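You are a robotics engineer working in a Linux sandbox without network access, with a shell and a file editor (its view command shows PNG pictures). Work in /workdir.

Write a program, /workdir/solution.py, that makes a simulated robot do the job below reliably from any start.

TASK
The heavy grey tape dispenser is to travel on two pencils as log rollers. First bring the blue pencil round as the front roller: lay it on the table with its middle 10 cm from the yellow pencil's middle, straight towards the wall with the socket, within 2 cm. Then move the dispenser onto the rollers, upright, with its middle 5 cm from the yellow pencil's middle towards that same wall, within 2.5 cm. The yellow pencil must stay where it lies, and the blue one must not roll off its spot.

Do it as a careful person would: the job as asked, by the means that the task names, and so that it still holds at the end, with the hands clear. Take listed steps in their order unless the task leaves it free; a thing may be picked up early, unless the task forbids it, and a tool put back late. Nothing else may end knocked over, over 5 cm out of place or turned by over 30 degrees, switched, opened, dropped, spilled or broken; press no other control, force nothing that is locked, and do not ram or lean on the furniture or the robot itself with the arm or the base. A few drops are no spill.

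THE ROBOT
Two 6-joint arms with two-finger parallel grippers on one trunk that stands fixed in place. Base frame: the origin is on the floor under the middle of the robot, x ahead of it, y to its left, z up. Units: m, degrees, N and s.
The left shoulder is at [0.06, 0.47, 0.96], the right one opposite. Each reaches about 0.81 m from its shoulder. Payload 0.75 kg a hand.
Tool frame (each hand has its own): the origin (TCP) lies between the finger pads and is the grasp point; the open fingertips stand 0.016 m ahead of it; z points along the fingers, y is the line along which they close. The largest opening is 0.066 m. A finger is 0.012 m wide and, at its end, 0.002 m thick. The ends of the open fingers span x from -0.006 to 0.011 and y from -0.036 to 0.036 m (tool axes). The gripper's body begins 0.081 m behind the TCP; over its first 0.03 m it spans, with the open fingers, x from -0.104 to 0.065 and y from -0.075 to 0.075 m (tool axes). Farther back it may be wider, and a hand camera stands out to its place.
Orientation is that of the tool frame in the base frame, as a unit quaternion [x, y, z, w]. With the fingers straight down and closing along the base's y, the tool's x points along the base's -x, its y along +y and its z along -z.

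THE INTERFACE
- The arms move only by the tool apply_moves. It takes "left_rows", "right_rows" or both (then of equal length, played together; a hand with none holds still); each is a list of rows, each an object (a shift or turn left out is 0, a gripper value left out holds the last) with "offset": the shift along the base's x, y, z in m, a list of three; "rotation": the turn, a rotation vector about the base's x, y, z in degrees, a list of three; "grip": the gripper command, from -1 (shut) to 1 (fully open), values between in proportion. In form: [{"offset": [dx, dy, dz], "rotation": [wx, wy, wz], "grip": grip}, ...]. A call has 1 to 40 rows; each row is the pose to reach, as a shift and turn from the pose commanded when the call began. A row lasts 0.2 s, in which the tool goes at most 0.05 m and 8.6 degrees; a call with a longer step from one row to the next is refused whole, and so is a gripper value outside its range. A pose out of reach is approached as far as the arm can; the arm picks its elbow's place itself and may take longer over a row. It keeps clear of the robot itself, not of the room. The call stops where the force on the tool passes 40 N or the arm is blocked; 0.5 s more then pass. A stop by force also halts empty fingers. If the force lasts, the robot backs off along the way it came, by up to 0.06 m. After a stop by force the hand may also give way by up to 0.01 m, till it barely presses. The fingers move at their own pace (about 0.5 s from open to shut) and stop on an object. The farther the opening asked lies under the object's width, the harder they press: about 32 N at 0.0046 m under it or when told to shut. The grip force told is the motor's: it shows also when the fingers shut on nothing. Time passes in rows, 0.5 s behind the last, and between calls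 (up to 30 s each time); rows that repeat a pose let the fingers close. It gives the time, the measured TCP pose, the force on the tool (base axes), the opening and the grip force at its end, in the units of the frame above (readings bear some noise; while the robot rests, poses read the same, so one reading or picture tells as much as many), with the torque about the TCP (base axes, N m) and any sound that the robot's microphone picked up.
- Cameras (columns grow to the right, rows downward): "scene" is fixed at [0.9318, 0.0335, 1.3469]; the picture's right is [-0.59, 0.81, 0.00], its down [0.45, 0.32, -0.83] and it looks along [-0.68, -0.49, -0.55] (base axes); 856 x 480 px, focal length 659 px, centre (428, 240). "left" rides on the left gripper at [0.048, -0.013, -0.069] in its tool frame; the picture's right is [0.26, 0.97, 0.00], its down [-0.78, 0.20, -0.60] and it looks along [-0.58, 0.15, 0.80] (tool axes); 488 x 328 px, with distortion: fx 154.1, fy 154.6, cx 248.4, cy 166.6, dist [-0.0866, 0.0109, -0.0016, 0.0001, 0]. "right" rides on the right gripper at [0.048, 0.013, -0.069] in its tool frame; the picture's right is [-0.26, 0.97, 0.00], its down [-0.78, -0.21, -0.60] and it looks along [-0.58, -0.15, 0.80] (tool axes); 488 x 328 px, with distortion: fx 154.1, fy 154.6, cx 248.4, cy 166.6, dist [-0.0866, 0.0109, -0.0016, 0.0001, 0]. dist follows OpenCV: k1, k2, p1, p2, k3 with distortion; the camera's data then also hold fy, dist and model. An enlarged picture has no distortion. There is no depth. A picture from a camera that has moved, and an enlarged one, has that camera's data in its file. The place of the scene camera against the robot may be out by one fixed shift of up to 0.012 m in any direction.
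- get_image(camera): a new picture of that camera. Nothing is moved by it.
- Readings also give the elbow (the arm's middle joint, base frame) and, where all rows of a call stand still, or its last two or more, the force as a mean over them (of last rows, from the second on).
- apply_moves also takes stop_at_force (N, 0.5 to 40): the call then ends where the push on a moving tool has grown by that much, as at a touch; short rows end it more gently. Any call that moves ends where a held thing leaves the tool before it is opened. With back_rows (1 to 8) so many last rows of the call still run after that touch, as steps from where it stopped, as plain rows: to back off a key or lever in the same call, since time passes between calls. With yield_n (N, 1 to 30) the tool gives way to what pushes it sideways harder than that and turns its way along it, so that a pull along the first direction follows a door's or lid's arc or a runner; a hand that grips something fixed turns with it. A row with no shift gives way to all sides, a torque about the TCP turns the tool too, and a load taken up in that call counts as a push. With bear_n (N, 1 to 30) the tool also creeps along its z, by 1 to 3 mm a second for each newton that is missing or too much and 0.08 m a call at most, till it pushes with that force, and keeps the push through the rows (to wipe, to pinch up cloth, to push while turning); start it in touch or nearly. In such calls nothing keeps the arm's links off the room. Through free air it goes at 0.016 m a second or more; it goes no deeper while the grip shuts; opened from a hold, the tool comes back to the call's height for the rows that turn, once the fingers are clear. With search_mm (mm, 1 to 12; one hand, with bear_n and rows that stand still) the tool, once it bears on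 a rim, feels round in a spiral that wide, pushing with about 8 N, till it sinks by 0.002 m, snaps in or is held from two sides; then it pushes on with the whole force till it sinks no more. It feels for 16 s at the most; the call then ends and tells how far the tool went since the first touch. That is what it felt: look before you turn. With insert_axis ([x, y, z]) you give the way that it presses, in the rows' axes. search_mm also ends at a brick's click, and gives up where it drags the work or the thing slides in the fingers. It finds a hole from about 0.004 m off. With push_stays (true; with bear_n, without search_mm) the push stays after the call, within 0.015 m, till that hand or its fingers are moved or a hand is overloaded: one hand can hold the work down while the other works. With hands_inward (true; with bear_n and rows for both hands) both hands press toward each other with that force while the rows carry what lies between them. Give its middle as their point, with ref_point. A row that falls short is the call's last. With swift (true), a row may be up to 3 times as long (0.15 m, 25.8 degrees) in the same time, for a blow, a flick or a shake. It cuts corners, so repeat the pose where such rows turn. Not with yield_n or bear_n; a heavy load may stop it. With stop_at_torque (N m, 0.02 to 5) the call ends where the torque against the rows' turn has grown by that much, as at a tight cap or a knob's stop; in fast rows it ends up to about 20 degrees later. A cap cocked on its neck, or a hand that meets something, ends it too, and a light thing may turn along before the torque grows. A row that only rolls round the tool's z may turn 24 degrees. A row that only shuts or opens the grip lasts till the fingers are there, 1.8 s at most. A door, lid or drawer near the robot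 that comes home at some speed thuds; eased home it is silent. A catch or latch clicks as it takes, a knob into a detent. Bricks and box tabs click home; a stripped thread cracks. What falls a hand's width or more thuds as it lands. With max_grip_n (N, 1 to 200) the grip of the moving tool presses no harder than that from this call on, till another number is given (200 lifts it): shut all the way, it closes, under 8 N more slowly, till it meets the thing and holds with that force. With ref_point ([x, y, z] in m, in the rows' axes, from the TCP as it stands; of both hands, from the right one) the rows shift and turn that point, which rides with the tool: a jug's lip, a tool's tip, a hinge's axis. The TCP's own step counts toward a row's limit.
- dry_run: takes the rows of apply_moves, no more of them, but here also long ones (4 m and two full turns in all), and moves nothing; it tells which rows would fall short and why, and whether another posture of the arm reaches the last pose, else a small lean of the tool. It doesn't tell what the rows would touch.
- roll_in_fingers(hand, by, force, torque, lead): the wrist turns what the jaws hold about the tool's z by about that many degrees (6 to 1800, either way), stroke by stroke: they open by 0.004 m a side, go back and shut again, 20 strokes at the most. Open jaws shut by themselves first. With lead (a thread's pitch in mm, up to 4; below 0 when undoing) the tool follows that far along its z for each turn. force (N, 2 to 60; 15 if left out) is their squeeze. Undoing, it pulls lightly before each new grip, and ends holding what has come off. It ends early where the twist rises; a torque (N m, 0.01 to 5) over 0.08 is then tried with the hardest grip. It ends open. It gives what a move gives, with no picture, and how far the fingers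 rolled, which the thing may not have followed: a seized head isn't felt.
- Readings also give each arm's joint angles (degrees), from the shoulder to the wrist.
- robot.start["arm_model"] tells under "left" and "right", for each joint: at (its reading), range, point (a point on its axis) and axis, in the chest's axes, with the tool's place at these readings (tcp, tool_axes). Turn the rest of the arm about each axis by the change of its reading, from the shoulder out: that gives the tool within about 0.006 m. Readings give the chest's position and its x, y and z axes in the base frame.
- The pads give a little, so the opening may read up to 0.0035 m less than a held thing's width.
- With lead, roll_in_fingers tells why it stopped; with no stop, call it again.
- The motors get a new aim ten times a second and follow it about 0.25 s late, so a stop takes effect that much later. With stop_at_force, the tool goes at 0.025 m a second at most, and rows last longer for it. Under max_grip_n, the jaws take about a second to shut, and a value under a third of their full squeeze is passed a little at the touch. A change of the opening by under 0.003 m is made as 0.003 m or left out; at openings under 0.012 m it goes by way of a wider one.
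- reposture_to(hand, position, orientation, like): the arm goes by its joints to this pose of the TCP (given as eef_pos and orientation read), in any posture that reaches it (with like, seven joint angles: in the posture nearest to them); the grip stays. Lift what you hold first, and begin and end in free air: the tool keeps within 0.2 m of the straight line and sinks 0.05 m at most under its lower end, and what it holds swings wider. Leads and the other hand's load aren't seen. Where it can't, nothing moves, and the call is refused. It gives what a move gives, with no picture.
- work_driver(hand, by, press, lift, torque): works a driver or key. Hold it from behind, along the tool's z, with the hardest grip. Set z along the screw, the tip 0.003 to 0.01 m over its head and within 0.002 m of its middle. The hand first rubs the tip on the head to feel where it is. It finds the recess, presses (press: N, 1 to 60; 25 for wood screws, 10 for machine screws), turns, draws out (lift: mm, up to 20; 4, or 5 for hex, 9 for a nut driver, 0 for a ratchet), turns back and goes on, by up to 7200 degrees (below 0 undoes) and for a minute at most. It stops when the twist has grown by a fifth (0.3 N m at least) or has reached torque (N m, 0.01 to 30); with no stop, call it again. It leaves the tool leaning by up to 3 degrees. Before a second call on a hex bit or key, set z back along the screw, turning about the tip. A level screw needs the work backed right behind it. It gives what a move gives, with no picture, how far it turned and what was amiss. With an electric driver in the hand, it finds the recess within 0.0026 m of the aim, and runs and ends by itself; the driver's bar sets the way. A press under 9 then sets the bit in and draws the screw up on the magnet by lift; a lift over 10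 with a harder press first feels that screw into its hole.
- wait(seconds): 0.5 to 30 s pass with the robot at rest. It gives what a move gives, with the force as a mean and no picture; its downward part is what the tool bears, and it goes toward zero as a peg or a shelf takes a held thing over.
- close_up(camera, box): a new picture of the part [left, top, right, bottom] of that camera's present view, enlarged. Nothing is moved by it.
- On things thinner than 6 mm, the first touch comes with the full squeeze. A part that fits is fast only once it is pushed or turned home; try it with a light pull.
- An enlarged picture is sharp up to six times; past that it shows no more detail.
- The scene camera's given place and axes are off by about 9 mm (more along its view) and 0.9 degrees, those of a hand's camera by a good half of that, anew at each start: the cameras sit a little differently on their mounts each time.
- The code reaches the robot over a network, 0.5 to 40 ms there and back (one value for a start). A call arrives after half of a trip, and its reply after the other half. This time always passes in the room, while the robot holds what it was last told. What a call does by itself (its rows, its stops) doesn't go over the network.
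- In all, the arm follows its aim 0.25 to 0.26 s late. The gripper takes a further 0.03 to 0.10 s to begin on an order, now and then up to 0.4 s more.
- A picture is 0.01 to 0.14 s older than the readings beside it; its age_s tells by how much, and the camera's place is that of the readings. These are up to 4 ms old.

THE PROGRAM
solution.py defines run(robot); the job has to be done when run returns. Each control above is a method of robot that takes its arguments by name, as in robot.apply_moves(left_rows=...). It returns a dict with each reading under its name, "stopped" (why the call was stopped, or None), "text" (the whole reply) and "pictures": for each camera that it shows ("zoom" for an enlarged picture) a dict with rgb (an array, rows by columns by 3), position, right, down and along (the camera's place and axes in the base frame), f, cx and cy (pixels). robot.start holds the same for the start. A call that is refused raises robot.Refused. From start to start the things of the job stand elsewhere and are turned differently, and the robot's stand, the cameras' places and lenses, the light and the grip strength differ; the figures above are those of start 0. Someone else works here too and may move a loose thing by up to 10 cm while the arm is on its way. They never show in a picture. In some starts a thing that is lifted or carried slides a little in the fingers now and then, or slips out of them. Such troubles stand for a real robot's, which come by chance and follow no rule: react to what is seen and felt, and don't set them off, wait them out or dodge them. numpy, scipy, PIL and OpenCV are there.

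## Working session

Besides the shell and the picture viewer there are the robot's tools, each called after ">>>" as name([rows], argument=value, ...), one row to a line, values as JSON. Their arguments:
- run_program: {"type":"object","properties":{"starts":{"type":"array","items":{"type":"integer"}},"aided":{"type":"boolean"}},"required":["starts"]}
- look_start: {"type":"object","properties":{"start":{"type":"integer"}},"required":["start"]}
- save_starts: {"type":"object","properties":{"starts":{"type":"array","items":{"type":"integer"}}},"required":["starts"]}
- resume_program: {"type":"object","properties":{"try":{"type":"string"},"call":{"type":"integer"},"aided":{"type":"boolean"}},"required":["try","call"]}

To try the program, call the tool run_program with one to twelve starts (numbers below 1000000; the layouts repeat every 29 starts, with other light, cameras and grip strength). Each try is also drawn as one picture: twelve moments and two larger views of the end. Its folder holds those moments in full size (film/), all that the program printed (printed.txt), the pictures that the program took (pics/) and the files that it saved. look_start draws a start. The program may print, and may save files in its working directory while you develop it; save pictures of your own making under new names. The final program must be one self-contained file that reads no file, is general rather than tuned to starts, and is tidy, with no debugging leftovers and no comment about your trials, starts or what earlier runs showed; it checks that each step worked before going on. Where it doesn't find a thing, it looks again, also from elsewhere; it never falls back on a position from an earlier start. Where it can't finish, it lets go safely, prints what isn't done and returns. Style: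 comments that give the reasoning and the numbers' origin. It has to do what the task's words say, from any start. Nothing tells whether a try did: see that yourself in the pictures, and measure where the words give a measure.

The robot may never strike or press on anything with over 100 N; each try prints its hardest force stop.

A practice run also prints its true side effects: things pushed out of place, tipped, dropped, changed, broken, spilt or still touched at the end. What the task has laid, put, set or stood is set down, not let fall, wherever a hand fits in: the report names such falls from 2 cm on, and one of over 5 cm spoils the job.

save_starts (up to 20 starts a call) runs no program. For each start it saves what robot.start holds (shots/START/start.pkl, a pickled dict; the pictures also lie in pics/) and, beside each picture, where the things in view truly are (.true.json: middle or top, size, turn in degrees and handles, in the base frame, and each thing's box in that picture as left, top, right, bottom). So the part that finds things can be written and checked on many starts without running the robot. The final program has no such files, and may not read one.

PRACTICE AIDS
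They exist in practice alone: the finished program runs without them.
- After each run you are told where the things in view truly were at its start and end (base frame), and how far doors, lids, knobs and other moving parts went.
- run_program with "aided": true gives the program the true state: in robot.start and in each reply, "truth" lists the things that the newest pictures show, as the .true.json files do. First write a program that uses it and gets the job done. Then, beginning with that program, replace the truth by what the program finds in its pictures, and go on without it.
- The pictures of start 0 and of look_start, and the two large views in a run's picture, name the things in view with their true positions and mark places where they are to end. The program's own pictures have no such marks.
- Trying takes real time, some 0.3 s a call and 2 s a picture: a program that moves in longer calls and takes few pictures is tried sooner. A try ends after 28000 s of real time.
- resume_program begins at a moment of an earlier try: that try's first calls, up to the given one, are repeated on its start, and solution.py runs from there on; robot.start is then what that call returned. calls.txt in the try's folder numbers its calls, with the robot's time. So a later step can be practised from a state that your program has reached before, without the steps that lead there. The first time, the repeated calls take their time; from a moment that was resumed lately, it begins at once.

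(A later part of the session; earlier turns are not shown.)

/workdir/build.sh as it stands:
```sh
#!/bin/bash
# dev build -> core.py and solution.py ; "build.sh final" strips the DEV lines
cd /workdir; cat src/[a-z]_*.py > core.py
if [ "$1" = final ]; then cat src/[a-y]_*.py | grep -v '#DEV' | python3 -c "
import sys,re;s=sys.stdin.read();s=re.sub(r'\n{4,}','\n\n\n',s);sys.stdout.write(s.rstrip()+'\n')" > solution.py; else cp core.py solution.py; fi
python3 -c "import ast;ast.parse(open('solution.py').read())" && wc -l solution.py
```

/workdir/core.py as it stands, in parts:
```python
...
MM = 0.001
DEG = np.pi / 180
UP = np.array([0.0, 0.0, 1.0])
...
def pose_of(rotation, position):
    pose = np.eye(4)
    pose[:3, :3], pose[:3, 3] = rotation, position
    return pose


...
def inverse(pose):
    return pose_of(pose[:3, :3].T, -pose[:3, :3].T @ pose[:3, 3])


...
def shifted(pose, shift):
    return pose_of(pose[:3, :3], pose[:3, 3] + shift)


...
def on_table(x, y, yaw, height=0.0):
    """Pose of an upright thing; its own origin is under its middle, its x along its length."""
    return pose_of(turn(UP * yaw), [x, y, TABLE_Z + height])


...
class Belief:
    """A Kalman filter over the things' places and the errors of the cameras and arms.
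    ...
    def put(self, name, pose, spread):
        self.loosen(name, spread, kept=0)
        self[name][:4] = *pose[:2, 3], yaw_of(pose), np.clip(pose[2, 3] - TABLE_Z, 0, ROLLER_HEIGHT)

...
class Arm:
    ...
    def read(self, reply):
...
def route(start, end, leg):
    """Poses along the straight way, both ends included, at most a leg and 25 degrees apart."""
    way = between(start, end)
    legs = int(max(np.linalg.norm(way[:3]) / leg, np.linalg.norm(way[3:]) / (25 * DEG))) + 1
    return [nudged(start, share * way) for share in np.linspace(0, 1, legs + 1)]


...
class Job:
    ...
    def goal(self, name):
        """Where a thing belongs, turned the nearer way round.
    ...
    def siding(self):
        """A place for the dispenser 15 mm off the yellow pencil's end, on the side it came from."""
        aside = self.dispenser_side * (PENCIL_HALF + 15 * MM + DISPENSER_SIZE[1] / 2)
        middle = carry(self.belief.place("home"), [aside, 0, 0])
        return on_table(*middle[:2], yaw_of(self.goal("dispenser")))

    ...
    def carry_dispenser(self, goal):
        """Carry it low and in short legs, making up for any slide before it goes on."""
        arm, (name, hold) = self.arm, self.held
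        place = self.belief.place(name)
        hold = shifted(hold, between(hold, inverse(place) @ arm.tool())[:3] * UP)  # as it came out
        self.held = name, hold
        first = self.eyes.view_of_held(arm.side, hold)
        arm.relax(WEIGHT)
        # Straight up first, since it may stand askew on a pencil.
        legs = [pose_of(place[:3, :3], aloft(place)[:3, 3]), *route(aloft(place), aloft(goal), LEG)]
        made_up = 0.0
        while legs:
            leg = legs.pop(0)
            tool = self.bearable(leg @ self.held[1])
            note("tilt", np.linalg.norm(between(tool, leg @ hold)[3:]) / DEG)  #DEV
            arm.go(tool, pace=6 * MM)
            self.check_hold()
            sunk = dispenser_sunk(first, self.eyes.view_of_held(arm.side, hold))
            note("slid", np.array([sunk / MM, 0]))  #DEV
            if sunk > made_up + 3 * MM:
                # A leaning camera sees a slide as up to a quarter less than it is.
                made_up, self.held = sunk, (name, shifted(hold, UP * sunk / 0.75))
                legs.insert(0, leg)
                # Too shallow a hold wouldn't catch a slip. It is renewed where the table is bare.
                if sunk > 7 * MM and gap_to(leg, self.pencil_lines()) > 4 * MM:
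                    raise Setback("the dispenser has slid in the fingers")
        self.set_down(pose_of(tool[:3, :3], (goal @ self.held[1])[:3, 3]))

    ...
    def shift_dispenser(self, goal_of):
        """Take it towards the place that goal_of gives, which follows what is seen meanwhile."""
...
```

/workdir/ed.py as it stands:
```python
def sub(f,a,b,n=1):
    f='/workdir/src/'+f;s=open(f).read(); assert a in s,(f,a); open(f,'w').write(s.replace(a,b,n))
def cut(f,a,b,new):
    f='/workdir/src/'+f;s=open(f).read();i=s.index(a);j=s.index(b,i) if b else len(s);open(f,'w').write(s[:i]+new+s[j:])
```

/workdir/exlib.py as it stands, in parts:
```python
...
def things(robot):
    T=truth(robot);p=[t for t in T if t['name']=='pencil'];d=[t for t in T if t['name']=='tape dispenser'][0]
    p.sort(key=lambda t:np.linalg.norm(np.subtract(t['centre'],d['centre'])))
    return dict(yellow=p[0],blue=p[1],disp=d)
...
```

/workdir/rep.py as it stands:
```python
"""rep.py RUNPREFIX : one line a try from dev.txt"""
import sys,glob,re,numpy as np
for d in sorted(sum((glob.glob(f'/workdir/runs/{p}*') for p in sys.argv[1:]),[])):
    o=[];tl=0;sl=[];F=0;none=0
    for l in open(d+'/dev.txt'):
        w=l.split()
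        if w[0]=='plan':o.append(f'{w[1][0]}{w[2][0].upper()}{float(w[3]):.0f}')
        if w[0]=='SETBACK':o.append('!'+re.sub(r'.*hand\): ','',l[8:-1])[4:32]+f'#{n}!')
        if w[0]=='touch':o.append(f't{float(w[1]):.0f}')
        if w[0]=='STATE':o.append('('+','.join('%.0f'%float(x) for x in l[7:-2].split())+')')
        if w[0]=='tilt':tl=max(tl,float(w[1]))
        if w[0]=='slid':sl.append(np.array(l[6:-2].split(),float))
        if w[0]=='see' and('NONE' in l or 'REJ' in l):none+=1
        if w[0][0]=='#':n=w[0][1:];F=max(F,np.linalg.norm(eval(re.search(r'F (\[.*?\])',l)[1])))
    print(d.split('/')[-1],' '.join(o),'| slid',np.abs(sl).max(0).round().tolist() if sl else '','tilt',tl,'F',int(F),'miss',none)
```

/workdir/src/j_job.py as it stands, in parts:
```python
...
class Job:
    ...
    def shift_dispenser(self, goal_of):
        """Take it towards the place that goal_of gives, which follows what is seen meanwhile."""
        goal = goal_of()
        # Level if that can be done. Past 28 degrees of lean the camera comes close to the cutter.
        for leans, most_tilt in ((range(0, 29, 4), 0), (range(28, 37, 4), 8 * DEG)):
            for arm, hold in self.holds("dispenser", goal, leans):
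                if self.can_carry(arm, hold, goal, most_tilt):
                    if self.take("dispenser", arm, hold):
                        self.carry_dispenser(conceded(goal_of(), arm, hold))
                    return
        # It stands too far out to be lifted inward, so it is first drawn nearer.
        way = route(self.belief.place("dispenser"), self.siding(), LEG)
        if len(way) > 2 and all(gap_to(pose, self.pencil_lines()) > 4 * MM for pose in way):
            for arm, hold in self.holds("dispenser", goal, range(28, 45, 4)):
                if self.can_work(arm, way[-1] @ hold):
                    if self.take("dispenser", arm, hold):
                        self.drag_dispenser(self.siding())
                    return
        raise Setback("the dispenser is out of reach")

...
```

>>> run_program(starts=[18,20,5,23,15,3], aided=true)

```text
start 18: the program ran to its end; ended at 149 s after 165 calls; force stops 0; side effects: none; picture: runs/018_start18/film.png
truly, at the start (base frame, m): pencil middle [0.446, -0.159, 0.764], turned -90.0 degrees; table front strip top [0.375, -0.22, 0.76], turned -90.0 degrees; tape dispenser middle [0.396, 0.137, 0.796], turned 0.0 degrees; pencil middle [0.375, -0.053, 0.764], turned -90.0 degrees; water brush middle [0.564, -0.169, 0.772], turned 147.0 degrees; brush head middle [0.62, -0.128, 0.772], turned 151.0 degrees; blank white card middle [0.567, -0.416, 0.765], its own corners [[0.525, -0.472, 0.765], [0.607, -0.473, 0.765], [0.609, -0.36, 0.765], [0.527, -0.359, 0.765]], 100% lying open; pen cap middle [0.596, -0.05, 0.771], turned -103.0 degrees; blue card middle [0.585, 0.135, 0.76], its own corners [[0.526, 0.172, 0.76], [0.531, 0.09, 0.76], [0.644, 0.098, 0.76], [0.639,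 0.18, 0.76]], 100% lying open; flamingo card middle [0.669, -0.148, 0.765], its own corners [[0.607, -0.115, 0.765], [0.618, -0.196, 0.765], [0.73, -0.181, 0.765], [0.719, -0.1, 0.765]], 100% lying open; gift box lid middle [0.585, 0.28, 0.788], turned -94.0 degrees; terry cloth middle [0.694, -0.318, 0.772], its own corners [[0.706, -0.223, 0.768], [0.679, -0.369, 0.768], [0.681, -0.452, 0.772], [0.654, -0.241, 0.781]], 52% lying open; glass craft mat middle [0.7, -0.221, 0.762], turned -90.0 degrees; melon brush pen middle [0.649, -0.064, 0.77], turned -103.0 degrees; gift box middle [0.585, 0.28, 0.776], turned -94.0 degrees; rosehip brush pen middle [0.659, -0.052, 0.77], turned 74.0 degrees
truly, at the end (base frame, m): pencil middle [0.477, -0.054, 0.764], turned -90.0 degrees; table front strip top [0.375, -0.22, 0.76], turned -90.0 degrees; tape dispenser middle [0.429, -0.052, 0.803], turned -2.0 degrees; pencil middle [0.376, -0.054, 0.764], turned -90.0 degrees; tumbler middle [0.59, 0.42, 0.806], turned -90.0 degrees; blank white card middle [0.567, -0.416, 0.765], its own corners [[0.525, -0.472, 0.765], [0.607, -0.473, 0.765], [0.609, -0.36, 0.765], [0.527, -0.359, 0.765]], 100% lying open; sponge middle [0.58, -0.575, 0.776]
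Setback: the dispenser has been moved
Done.
calls 165 t 148.6 off [1.6, 1.6, 4.3]

start 20: the program ran to its end; ended at 144 s after 165 calls; force stops 0; side effects: none; picture: runs/018_start20/film.png
truly, at the start (base frame, m): pencil middle [0.405, -0.2, 0.764], turned -90.0 degrees; table front strip top [0.325, -0.22, 0.76], turned -90.0 degrees; tape dispenser middle [0.375, 0.129, 0.796], turned 0.0 degrees; pencil middle [0.312, -0.074, 0.764], turned -90.0 degrees; blue card middle [0.535, 0.135, 0.76], its own corners [[0.476, 0.172, 0.76], [0.481, 0.09, 0.76], [0.594, 0.098, 0.76], [0.589, 0.18, 0.76]], 100% lying open; pen cap middle [0.536, -0.004, 0.771], turned -105.0 degrees; pen cap middle [0.553, 0.004, 0.771], turned 72.0 degrees; water brush middle [0.514, -0.169, 0.772], turned 147.0 degrees; gift box lid middle [0.535, 0.28, 0.788], turned -94.0 degrees; pen cap middle [0.546, -0.05, 0.771], turned -103.0 degrees; pen cap middle [0.556, -0.039, 0.771], turned 74.0 degrees; gift box middle [0.535, 0.28, 0.776], turned -94.0 degrees; harbour brush pen middle [0.588, -0.02, 0.77], turned -105.0 degrees; lagoon brush pen middle [0.606, -0.012, 0.77], turned 72.0 degrees; blank white card middle [0.517, -0.416, 0.765], its own corners [[0.475, -0.472, 0.765], [0.557, -0.473, 0.765], [0.559, -0.36, 0.765], [0.477, -0.359, 0.765]], 100% lying open; flamingo card middle [0.619, -0.148, 0.765], its own corners [[0.557, -0.115, 0.765], [0.568, -0.196, 0.765], [0.68, -0.181, 0.765], [0.669, -0.1, 0.765]], 100% lying open
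truly, at the end (base frame, m): pencil middle [0.413, -0.074, 0.764], turned -90.0 degrees; table front strip top [0.325, -0.22, 0.76], turned -90.0 degrees; tape dispenser middle [0.364, -0.073, 0.803], turned -2.0 degrees; pencil middle [0.313, -0.074, 0.764], turned -90.0 degrees; blank white card middle [0.517, -0.416, 0.765], its own corners [[0.475, -0.472, 0.765], [0.557, -0.473, 0.765], [0.559, -0.36, 0.765], [0.477, -0.359, 0.765]], 100% lying open; tumbler middle [0.54, 0.42, 0.806], turned -90.0 degrees; sponge middle [0.53, -0.575, 0.776]; gift box lid middle [0.535, 0.28, 0.788], turned -94.0 degrees; gift box middle [0.535, 0.28, 0.776], turned -94.0 degrees; measuring jug middle [0.67, 0.53, 0.832], turned 10.0 degrees
Done.
calls 165 t 143.6 off [1.0, 0.3, 1.3]

start 5: the program ran to its end; ended at 196 s after 237 calls; force stops 0; side effects: none; picture: runs/018_start5/film.png
truly, at the start (base frame, m): pencil middle [0.478, -0.151, 0.764], turned -90.0 degrees; table front strip top [0.375, -0.22, 0.76], turned -90.0 degrees; tape dispenser middle [0.349, 0.167, 0.796], turned 0.0 degrees; pencil middle [0.38, -0.051, 0.764], turned -90.0 degrees; water brush middle [0.564, -0.169, 0.772], turned 147.0 degrees; brush head middle [0.62, -0.128, 0.772], turned 151.0 degrees; pen cap middle [0.596, -0.05, 0.771], turned -103.0 degrees; blue card middle [0.585, 0.135, 0.76], its own corners [[0.526, 0.172, 0.76], [0.531, 0.09, 0.76], [0.644, 0.098, 0.76], [0.639, 0.18, 0.76]], 100% lying open; blank white card middle [0.567, -0.416, 0.765], its own corners [[0.525, -0.472, 0.765], [0.607, -0.473, 0.765], [0.609, -0.36, 0.765], [0.527, -0.359, 0.765]], 100% lying open; gift box lid middle [0.585, 0.28, 0.788], turned -94.0 degrees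; flamingo card middle [0.669, -0.148, 0.765], its own corners [[0.607, -0.115, 0.765], [0.618, -0.197, 0.765], [0.73, -0.181, 0.765], [0.719, -0.1, 0.765]], 100% lying open; melon brush pen middle [0.649, -0.064, 0.77], turned -103.0 degrees; gift box middle [0.585, 0.28, 0.776], turned -94.0 degrees; rosehip brush pen middle [0.659, -0.053, 0.77], turned 74.0 degrees; glass craft mat middle [0.7, -0.221, 0.762], turned -90.0 degrees; lagoon brush pen middle [0.656, -0.013, 0.77], turned 72.0 degrees
truly, at the end (base frame, m): pencil middle [0.488, -0.057, 0.764], turned -90.0 degrees; table front strip top [0.375, -0.22, 0.76], turned -90.0 degrees; tape dispenser middle [0.432, -0.05, 0.803], turned -2.0 degrees; pencil middle [0.381, -0.052, 0.764], turned -90.0 degrees; tumbler middle [0.59, 0.42, 0.806], turned -90.0 degrees; blank white card middle [0.567, -0.416, 0.765], its own corners [[0.525, -0.472, 0.765], [0.607, -0.473, 0.765], [0.609, -0.36, 0.765], [0.527, -0.359, 0.765]], 100% lying open; sponge middle [0.58, -0.575, 0.776]
Setback: the dispenser has slid in the fingers
Setback: the dispenser has been moved
Done.
calls 237 t 195.7 off [1.4, 9.7, 4.8]

start 23: the program ran to its end; ended at 146 s after 171 calls; force stops 0; side effects: none; picture: runs/018_start23/film.png
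truly, at the start (base frame, m): pencil middle [0.455, -0.186, 0.764], turned -90.0 degrees; table front strip top [0.375, -0.22, 0.76], turned -90.0 degrees; tape dispenser middle [0.324, 0.118, 0.796], turned 0.0 degrees; pencil middle [0.373, -0.073, 0.764], turned -90.0 degrees; blue card middle [0.585, 0.135, 0.76], its own corners [[0.526, 0.172, 0.76], [0.531, 0.09, 0.76], [0.644, 0.098, 0.76], [0.639, 0.18, 0.76]], 100% lying open; water brush middle [0.564, -0.169, 0.772], turned 147.0 degrees; gift box lid middle [0.585, 0.28, 0.788], turned -94.0 degrees; pen cap middle [0.586, -0.004, 0.771], turned -105.0 degrees; pen cap middle [0.603, 0.004, 0.771], turned 72.0 degrees; gift box middle [0.585, 0.28, 0.776], turned -94.0 degrees; brush head middle [0.62, -0.128, 0.772], turned 151.0 degrees; pen cap middle [0.596, -0.05, 0.771], turned -103.0 degrees; harbour brush pen middle [0.638, -0.02, 0.77], turned -105.0 degrees; blank white card middle [0.567, -0.416, 0.765], its own corners [[0.525, -0.472, 0.765], [0.607, -0.473, 0.765], [0.609, -0.36, 0.765], [0.527, -0.359, 0.765]], 100% lying open; flamingo card middle [0.669, -0.148, 0.765], its own corners [[0.607, -0.115, 0.765], [0.618, -0.197, 0.765], [0.73, -0.181, 0.765], [0.719, -0.1, 0.765]], 100% lying open; lagoon brush pen middle [0.656, -0.013, 0.77], turned 72.0 degrees
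truly, at the end (base frame, m): pencil middle [0.472, -0.074, 0.764], turned -90.0 degrees; table front strip top [0.375, -0.22, 0.76], turned -90.0 degrees; tape dispenser middle [0.423, -0.066, 0.803], turned -6.0 degrees; pencil middle [0.374, -0.074, 0.764], turned -90.0 degrees; tumbler middle [0.59, 0.42, 0.806], turned -90.0 degrees; blank white card middle [0.567, -0.416, 0.765], its own corners [[0.525, -0.472, 0.765], [0.607, -0.473, 0.765], [0.609, -0.36, 0.765], [0.527, -0.359, 0.765]], 100% lying open; sponge middle [0.58, -0.575, 0.776]; gift box lid middle [0.585, 0.28, 0.788], turned -94.0 degrees
Setback: the dispenser is too heavy so far out
Done.
calls 171 t 146.1 off [1.3, 1.5, 5.5]

start 15: the program ran to its end; ended at 167 s after 189 calls; force stops 0; side effects: none; picture: runs/018_start15/film.png
truly, at the start (base frame, m): pencil middle [0.409, -0.186, 0.764], turned -90.0 degrees; table front strip top [0.325, -0.17, 0.76], turned -90.0 degrees; tape dispenser middle [0.338, 0.16, 0.796], turned 0.0 degrees; pencil middle [0.321, 0.001, 0.764], turned -90.0 degrees; water brush middle [0.514, -0.119, 0.772], turned 147.0 degrees; blank white card middle [0.517, -0.366, 0.765], its own corners [[0.475, -0.422, 0.765], [0.557, -0.423, 0.765], [0.559, -0.31, 0.765], [0.477, -0.309, 0.765]], 100% lying open; pen cap middle [0.536, 0.046, 0.771], turned -105.0 degrees; pen cap middle [0.553, 0.054, 0.771], turned 72.0 degrees; flamingo card middle [0.619, -0.098, 0.765], its own corners [[0.557, -0.065, 0.765], [0.568, -0.147, 0.765], [0.68, -0.131, 0.765], [0.669, -0.05, 0.765]], 100% lying open; blue card middle [0.535, 0.185, 0.76], its own corners [[0.476, 0.222, 0.76], [0.481, 0.14, 0.76], [0.594, 0.148, 0.76], [0.589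, 0.23, 0.76]], 100% lying open; terry cloth middle [0.644, -0.268, 0.772], its own corners [[0.656, -0.173, 0.768], [0.629, -0.319, 0.768], [0.631, -0.402, 0.772], [0.604, -0.191, 0.781]], 52% lying open; glass craft mat middle [0.65, -0.171, 0.762], turned -90.0 degrees; rosehip brush pen middle [0.609, -0.003, 0.77], turned 74.0 degrees; harbour brush pen middle [0.588, 0.03, 0.77], turned -105.0 degrees; foxglove brush pen middle [0.613, 0.01, 0.77], turned -95.0 degrees; lagoon brush pen middle [0.606, 0.037, 0.77], turned 72.0 degrees
truly, at the end (base frame, m): pencil middle [0.422, -0.006, 0.764], turned -92.0 degrees; table front strip top [0.325, -0.17, 0.76], turned -90.0 degrees; tape dispenser middle [0.374, 0.001, 0.803], turned 0.0 degrees; pencil middle [0.322, -0.006, 0.764], turned -90.0 degrees; tumbler middle [0.54, 0.47, 0.806], turned -90.0 degrees; sponge middle [0.53, -0.525, 0.776]; gift box lid middle [0.535, 0.33, 0.788], turned -94.0 degrees; blank white card middle [0.517, -0.366, 0.765], its own corners [[0.475, -0.422, 0.765], [0.557, -0.423, 0.765], [0.559, -0.31, 0.765], [0.477, -0.309, 0.765]], 100% lying open; gift box middle [0.535, 0.33, 0.776], turned -94.0 degrees; measuring jug middle [0.67, 0.58, 0.832], turned 10.0 degrees
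Setback: the dispenser has slid in the fingers
Done.
calls 189 t 166.6 off [7.6, 6.7, 1.4]

start 3: the program ran to its end; ended at 154 s after 162 calls; force stops 0; side effects: none; picture: runs/018_start3/film.png
truly, at the start (base frame, m): pencil middle [0.396, -0.111, 0.764], turned -90.0 degrees; table front strip top [0.325, -0.07, 0.76], turned -90.0 degrees; tape dispenser middle [0.341, 0.205, 0.796], turned 0.0 degrees; pencil middle [0.301, 0.068, 0.764], turned -90.0 degrees; pen cap middle [0.536, 0.146, 0.771], turned -105.0 degrees; pen cap middle [0.553, 0.154, 0.771], turned 72.0 degrees; blue card middle [0.535, 0.285, 0.76], its own corners [[0.476, 0.322, 0.76], [0.481, 0.24, 0.76], [0.594, 0.248, 0.76], [0.589, 0.33, 0.76]], 100% lying open; pen cap middle [0.546, 0.1, 0.771], turned -103.0 degrees; pen cap middle [0.56, 0.125, 0.771], turned -95.0 degrees; pen cap middle [0.556, 0.111, 0.771], turned 74.0 degrees; water brush middle [0.514, -0.019, 0.772], turned 147.0 degrees; harbour brush pen middle [0.589, 0.13, 0.77], turned -105.0 degrees; lagoon brush pen middle [0.606, 0.137, 0.77], turned 72.0 degrees; gift box lid middle [0.535, 0.43, 0.788], turned -94.0 degrees; melon brush pen middle [0.599, 0.086, 0.77], turned -103.0 degrees; brush head middle [0.57, 0.022, 0.772], turned 151.0 degrees
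truly, at the end (base frame, m): pencil middle [0.4, 0.064, 0.764], turned -92.0 degrees; table front strip top [0.325, -0.07, 0.76], turned -90.0 degrees; tape dispenser middle [0.352, 0.066, 0.803], turned 0.0 degrees; pencil middle [0.301, 0.067, 0.764], turned -90.0 degrees; gift box lid middle [0.535, 0.43, 0.788], turned -94.0 degrees; gift box middle [0.535, 0.43, 0.776], turned -94.0 degrees; tumbler middle [0.54, 0.57, 0.806], turned -90.0 degrees; sponge middle [0.53, -0.425, 0.776]; blue card middle [0.535, 0.285, 0.76], its own corners [[0.476, 0.322, 0.76], [0.481, 0.24, 0.76], [0.594, 0.248, 0.76], [0.589, 0.33, 0.76]], 100% lying open; blank white card middle [0.517, -0.266, 0.765], its own corners [[0.475, -0.322, 0.765], [0.557, -0.323, 0.765], [0.559, -0.21, 0.765], [0.477, -0.209, 0.765]], 100% lying open
Done.
calls 162 t 153.9 off [1.7, 2.6, 1.3]
```

```bash
cd /workdir; cat > feet.py <<'E'
import sys,re,glob
for d in sorted(sum((glob.glob(f'/workdir/runs/{p}*') for p in sys.argv[1:]),[])):
    o=d.split('_start')[-1]+':'
    for l in open(d+'/dev.txt'):
        if l.startswith('plan disp'):o+=' |'
        m=re.match(r' +TRUE \[\(\[(.*?)\], (\S+), (\S+), \[(\S+),',l)
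        if m:o+=f" {float(m[4])*1e3-760:.0f}"+(f'~{m[3]}' if int(m[3])>1 else '')
        if l.startswith('slid'):
            s=float(l[6:-2].split()[0]);o+=f's{s:.0f}' if s else ('' if 'TRUE' in open(d+'/dev.txt').read() else '.')
        if l.startswith('SETB'):o+='!'
    print(o)
E
python3 feet.py 018; python3 rep.py 018
```

```text
15: | 0 16 18 20 14s2 14s2 7s8! | 0 15 16 19 16 16 15 15 14 15 16 15 15 15 15 15 16 16 15 7s14 13~2s14 19s14 20s14 22s14
18: |! | 0 13 15~2 18 14 15 14 14 15 14 14 13 15 14 13 14 14 13 15 14 13 14 14 15 13 14 13~3
20: | 0 16 17 23 17 16 17 18 16 18 17 18 18 17 17 18 17 18 18 18 17 17 19 18 18 19 18 18 18 18 18 18
23: | 0 14 19 21 11s4 11s4 19s4 20s4 16s4 16s4 17s4 16s4 16s4 17s4 17s4 17s4 16s4 15s4 16s4 17s4 16s4 17s4 8~2s12 18~3s12 22s12 17~2s12 19~2s12 19s12 19s12 20~2s12 19~2s12 19s12 20s12 19s10 10~2s18!
3: | 0 12 18 21 17 16 16 15 17 16 16 15 16 16 16 8s8 11~2s8 20s8 26s8 20s8 19s8 19s8 19s8 7s24 13~2s24
5: | 0 15 16 20 17 17 16 17 0s18! |! | 0 15 18 20 17 17 18 17 17 17 16 18 18 17 17 17 17 16 17 17 17 17 17 17 18 17 17 18 17 17 17 17 18 18 17 17 18 17 18 17 16~2
018_start15 (0,187,162) bR8 t2 t3 (0,1,162) dL0 !dispenser has slid in the fi#90! t-2 (0,1,133) dL0 t-4 (5,5,4) (8,7,1) | slid [14.0, 0.0] tilt 1.3 F 34 miss 4
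018_start18 (0,109,191) bR4 t3 t3 (0,1,192) dL28 !dispenser has been moved#63! (0,1,164) dL28 t2 (1,2,4) (2,2,4) | slid [0.0, 0.0] tilt 1.9 F 34 miss 9
018_start20 (0,126,203) bR0 t2 t2 (0,2,204) dL24 t-2 (1,1,2) (1,0,1) | slid [0.0, 0.0] tilt 0.9 F 32 miss 4
018_start23 (0,114,215) bR0 t2 t2 (0,3,215) dL28 !dispenser is too heavy so fa#151! t2 (0,1,6) (1,2,6) | slid [18.0, 0.0] tilt 2.7 F 35 miss 12
018_start3 (0,179,129) bR20 t4 t5 (0,1,135) dL0 t-9 (1,2,0) (2,3,1) | slid [24.0, 0.0] tilt 0 F 31 miss 25
018_start5 (0,99,230) bR8 t2 t1 (0,8,231) dL28 !dispenser has slid in the fi#95! t-6 (1,9,187) dL28 !dispenser has been moved#114! (1,10,264) dL28 t-0 (3,11,4) (1,10,5) | slid [18.0, 0.0] tilt 1.7 F 32 miss 9
```

```bash
cd /workdir && python3 - <<'E'
from ed import *
sub('j_job.py','''                # A leaning camera sees a slide as up to a quarter less than it is.
                made_up, self.held = sunk, (name, shifted(hold, UP * sunk / 0.75))
''','''                # The flatter the camera looks along the tape, the more of a slide it may miss.
                rise = sunk * (1 + 0.6 * abs(hold[0, 2]))
                made_up, self.held = sunk, (name, shifted(hold, UP * rise))
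''')
E
./build.sh; cat > t_plan.py <<'E'
import sys,pickle,json,exlib,multiprocessing as mp
import core
from core import *
core.note=lambda *a:0
def one(st):
    class r: pass
    r.start={'truth':json.load(open(f'shots/{st}/pics/000_scene.true.json'))['things']}
    T=exlib.things(r);T['dispenser']=T.pop('disp');T={k:on_table(*t['centre'][:2],t['yaw']*DEG) for k,t in T.items()}
    r.start=pickle.load(open(f'shots/{st}/start.pkl','rb'));j=Job(r)
    for k in T:j.belief.put(k,T[k],Belief.FLAT)
    j.belief.put('blue',j.goal('blue'),Belief.FLAT);j.dispenser_side=np.sign((inverse(T['yellow'])@T['dispenser'])[0,3])
    res=[]
    j.take=lambda n,a,h:res.append(f'{a.side[0]}{np.arccos(-h[2,2])/DEG:.0f}') or True
    j.carry_dispenser=lambda g:0;j.drag_dispenser=lambda g:res.append('D')
    def plan(P):
        j.belief.put('dispenser',P,Belief.FLAT)
        try:j.shift_dispenser(lambda:j.goal('dispenser'));return res[-1]
        except Setback:return 'X'
    g=j.goal('dispenser');P=T['dispenser']
    a=[plan(p) for p in route(P,g,.02)[:-1]]
    b=[(plan(P@pose_of(np.eye(3),[d*np.cos(t*DEG),d*np.sin(t*DEG),0])),d,t) for d in(.05,.1) for t in range(0,360,45)]
    return f"{st} {P[:2,3].round(2)} {' '.join(a)} S:{plan(j.siding())} | "+' '.join(f'{p}{d*100:.0f}@{t}' for p,d,t in b if p in 'XD')
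with mp.Pool(4) as p:
    for l in p.imap(one,[int(a) for a in sys.argv[1:]]):print(l)
E
time OMP_NUM_THREADS=1 python3 t_plan.py 0 1 2 4 5 9 10 18 20 23 25 27 28
```

```text
1446 solution.py
0 [ 0.69 -0.42] D D D D D D X r32 r24 r16 r12 r4 S:r28 | D5@0 X5@45 X5@90 D5@135 D5@180 D5@225 D5@270 D5@315 X10@0 X10@45 X10@90 X10@135 D10@180 D10@270 D10@315
1 [0.34 0.13] l12 l12 l12 l12 l12 l20 l28 l28 l28 S:l12 | 
2 [0.38 0.13] l0 l0 l0 l4 l16 l28 l28 S:l0 | 
4 [0.42 0.19] l20 l20 l20 l20 l20 l20 l20 l28 l28 l28 l28 l28 S:l20 | 
5 [0.35 0.17] l28 l28 l28 l28 l28 l28 l28 l28 l28 l28 l28 r28 S:l28 | 
9 [0.29 0.08] l16 l16 l16 l16 l28 l28 l28 r24 S:l16 | 
10 [0.33 0.16] l28 l28 l28 l28 l28 l28 l28 l28 l28 l28 l28 r28 S:l28 | 
18 [0.4  0.14] l28 l28 l28 l28 l28 l28 l28 l28 l28 l28 S:l28 | 
20 [0.38 0.13] l28 l28 l28 l28 l28 l28 l28 l28 l28 r24 r8 S:l28 | 
23 [0.32 0.12] l28 l28 l28 l28 l28 l28 l28 l28 l28 l28 r28 S:l28 | 
25 [0.33 0.14] l28 l28 l28 l28 l28 l28 l28 l28 l28 l28 r24 r12 S:l28 | 
27 [0.35 0.16] l28 l28 l28 l28 l28 l28 l28 l28 l28 l28 l28 l28 r20 S:l28 | 
28 [0.4 0.2] l8 l8 l8 l8 l8 l8 l8 l12 l24 l28 l28 l28 S:l8 | 
real	0m11.210s
user	0m21.020s
sys	0m0.178s
```

```bash
cd /workdir && python3 - <<'E'
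from ed import *
sub('j_job.py','''> 4 * MM for pose in way):''','''> 2 * MM for pose in way[1:]):''')
E
./build.sh; python3 mock.py 29
```

```text
1446 solution.py
Done.
calls 209 t 154.1 off [0.1, 3.0, 1.5]
MOCK end ['29'] [0.0, 2.8, 0.6]
```

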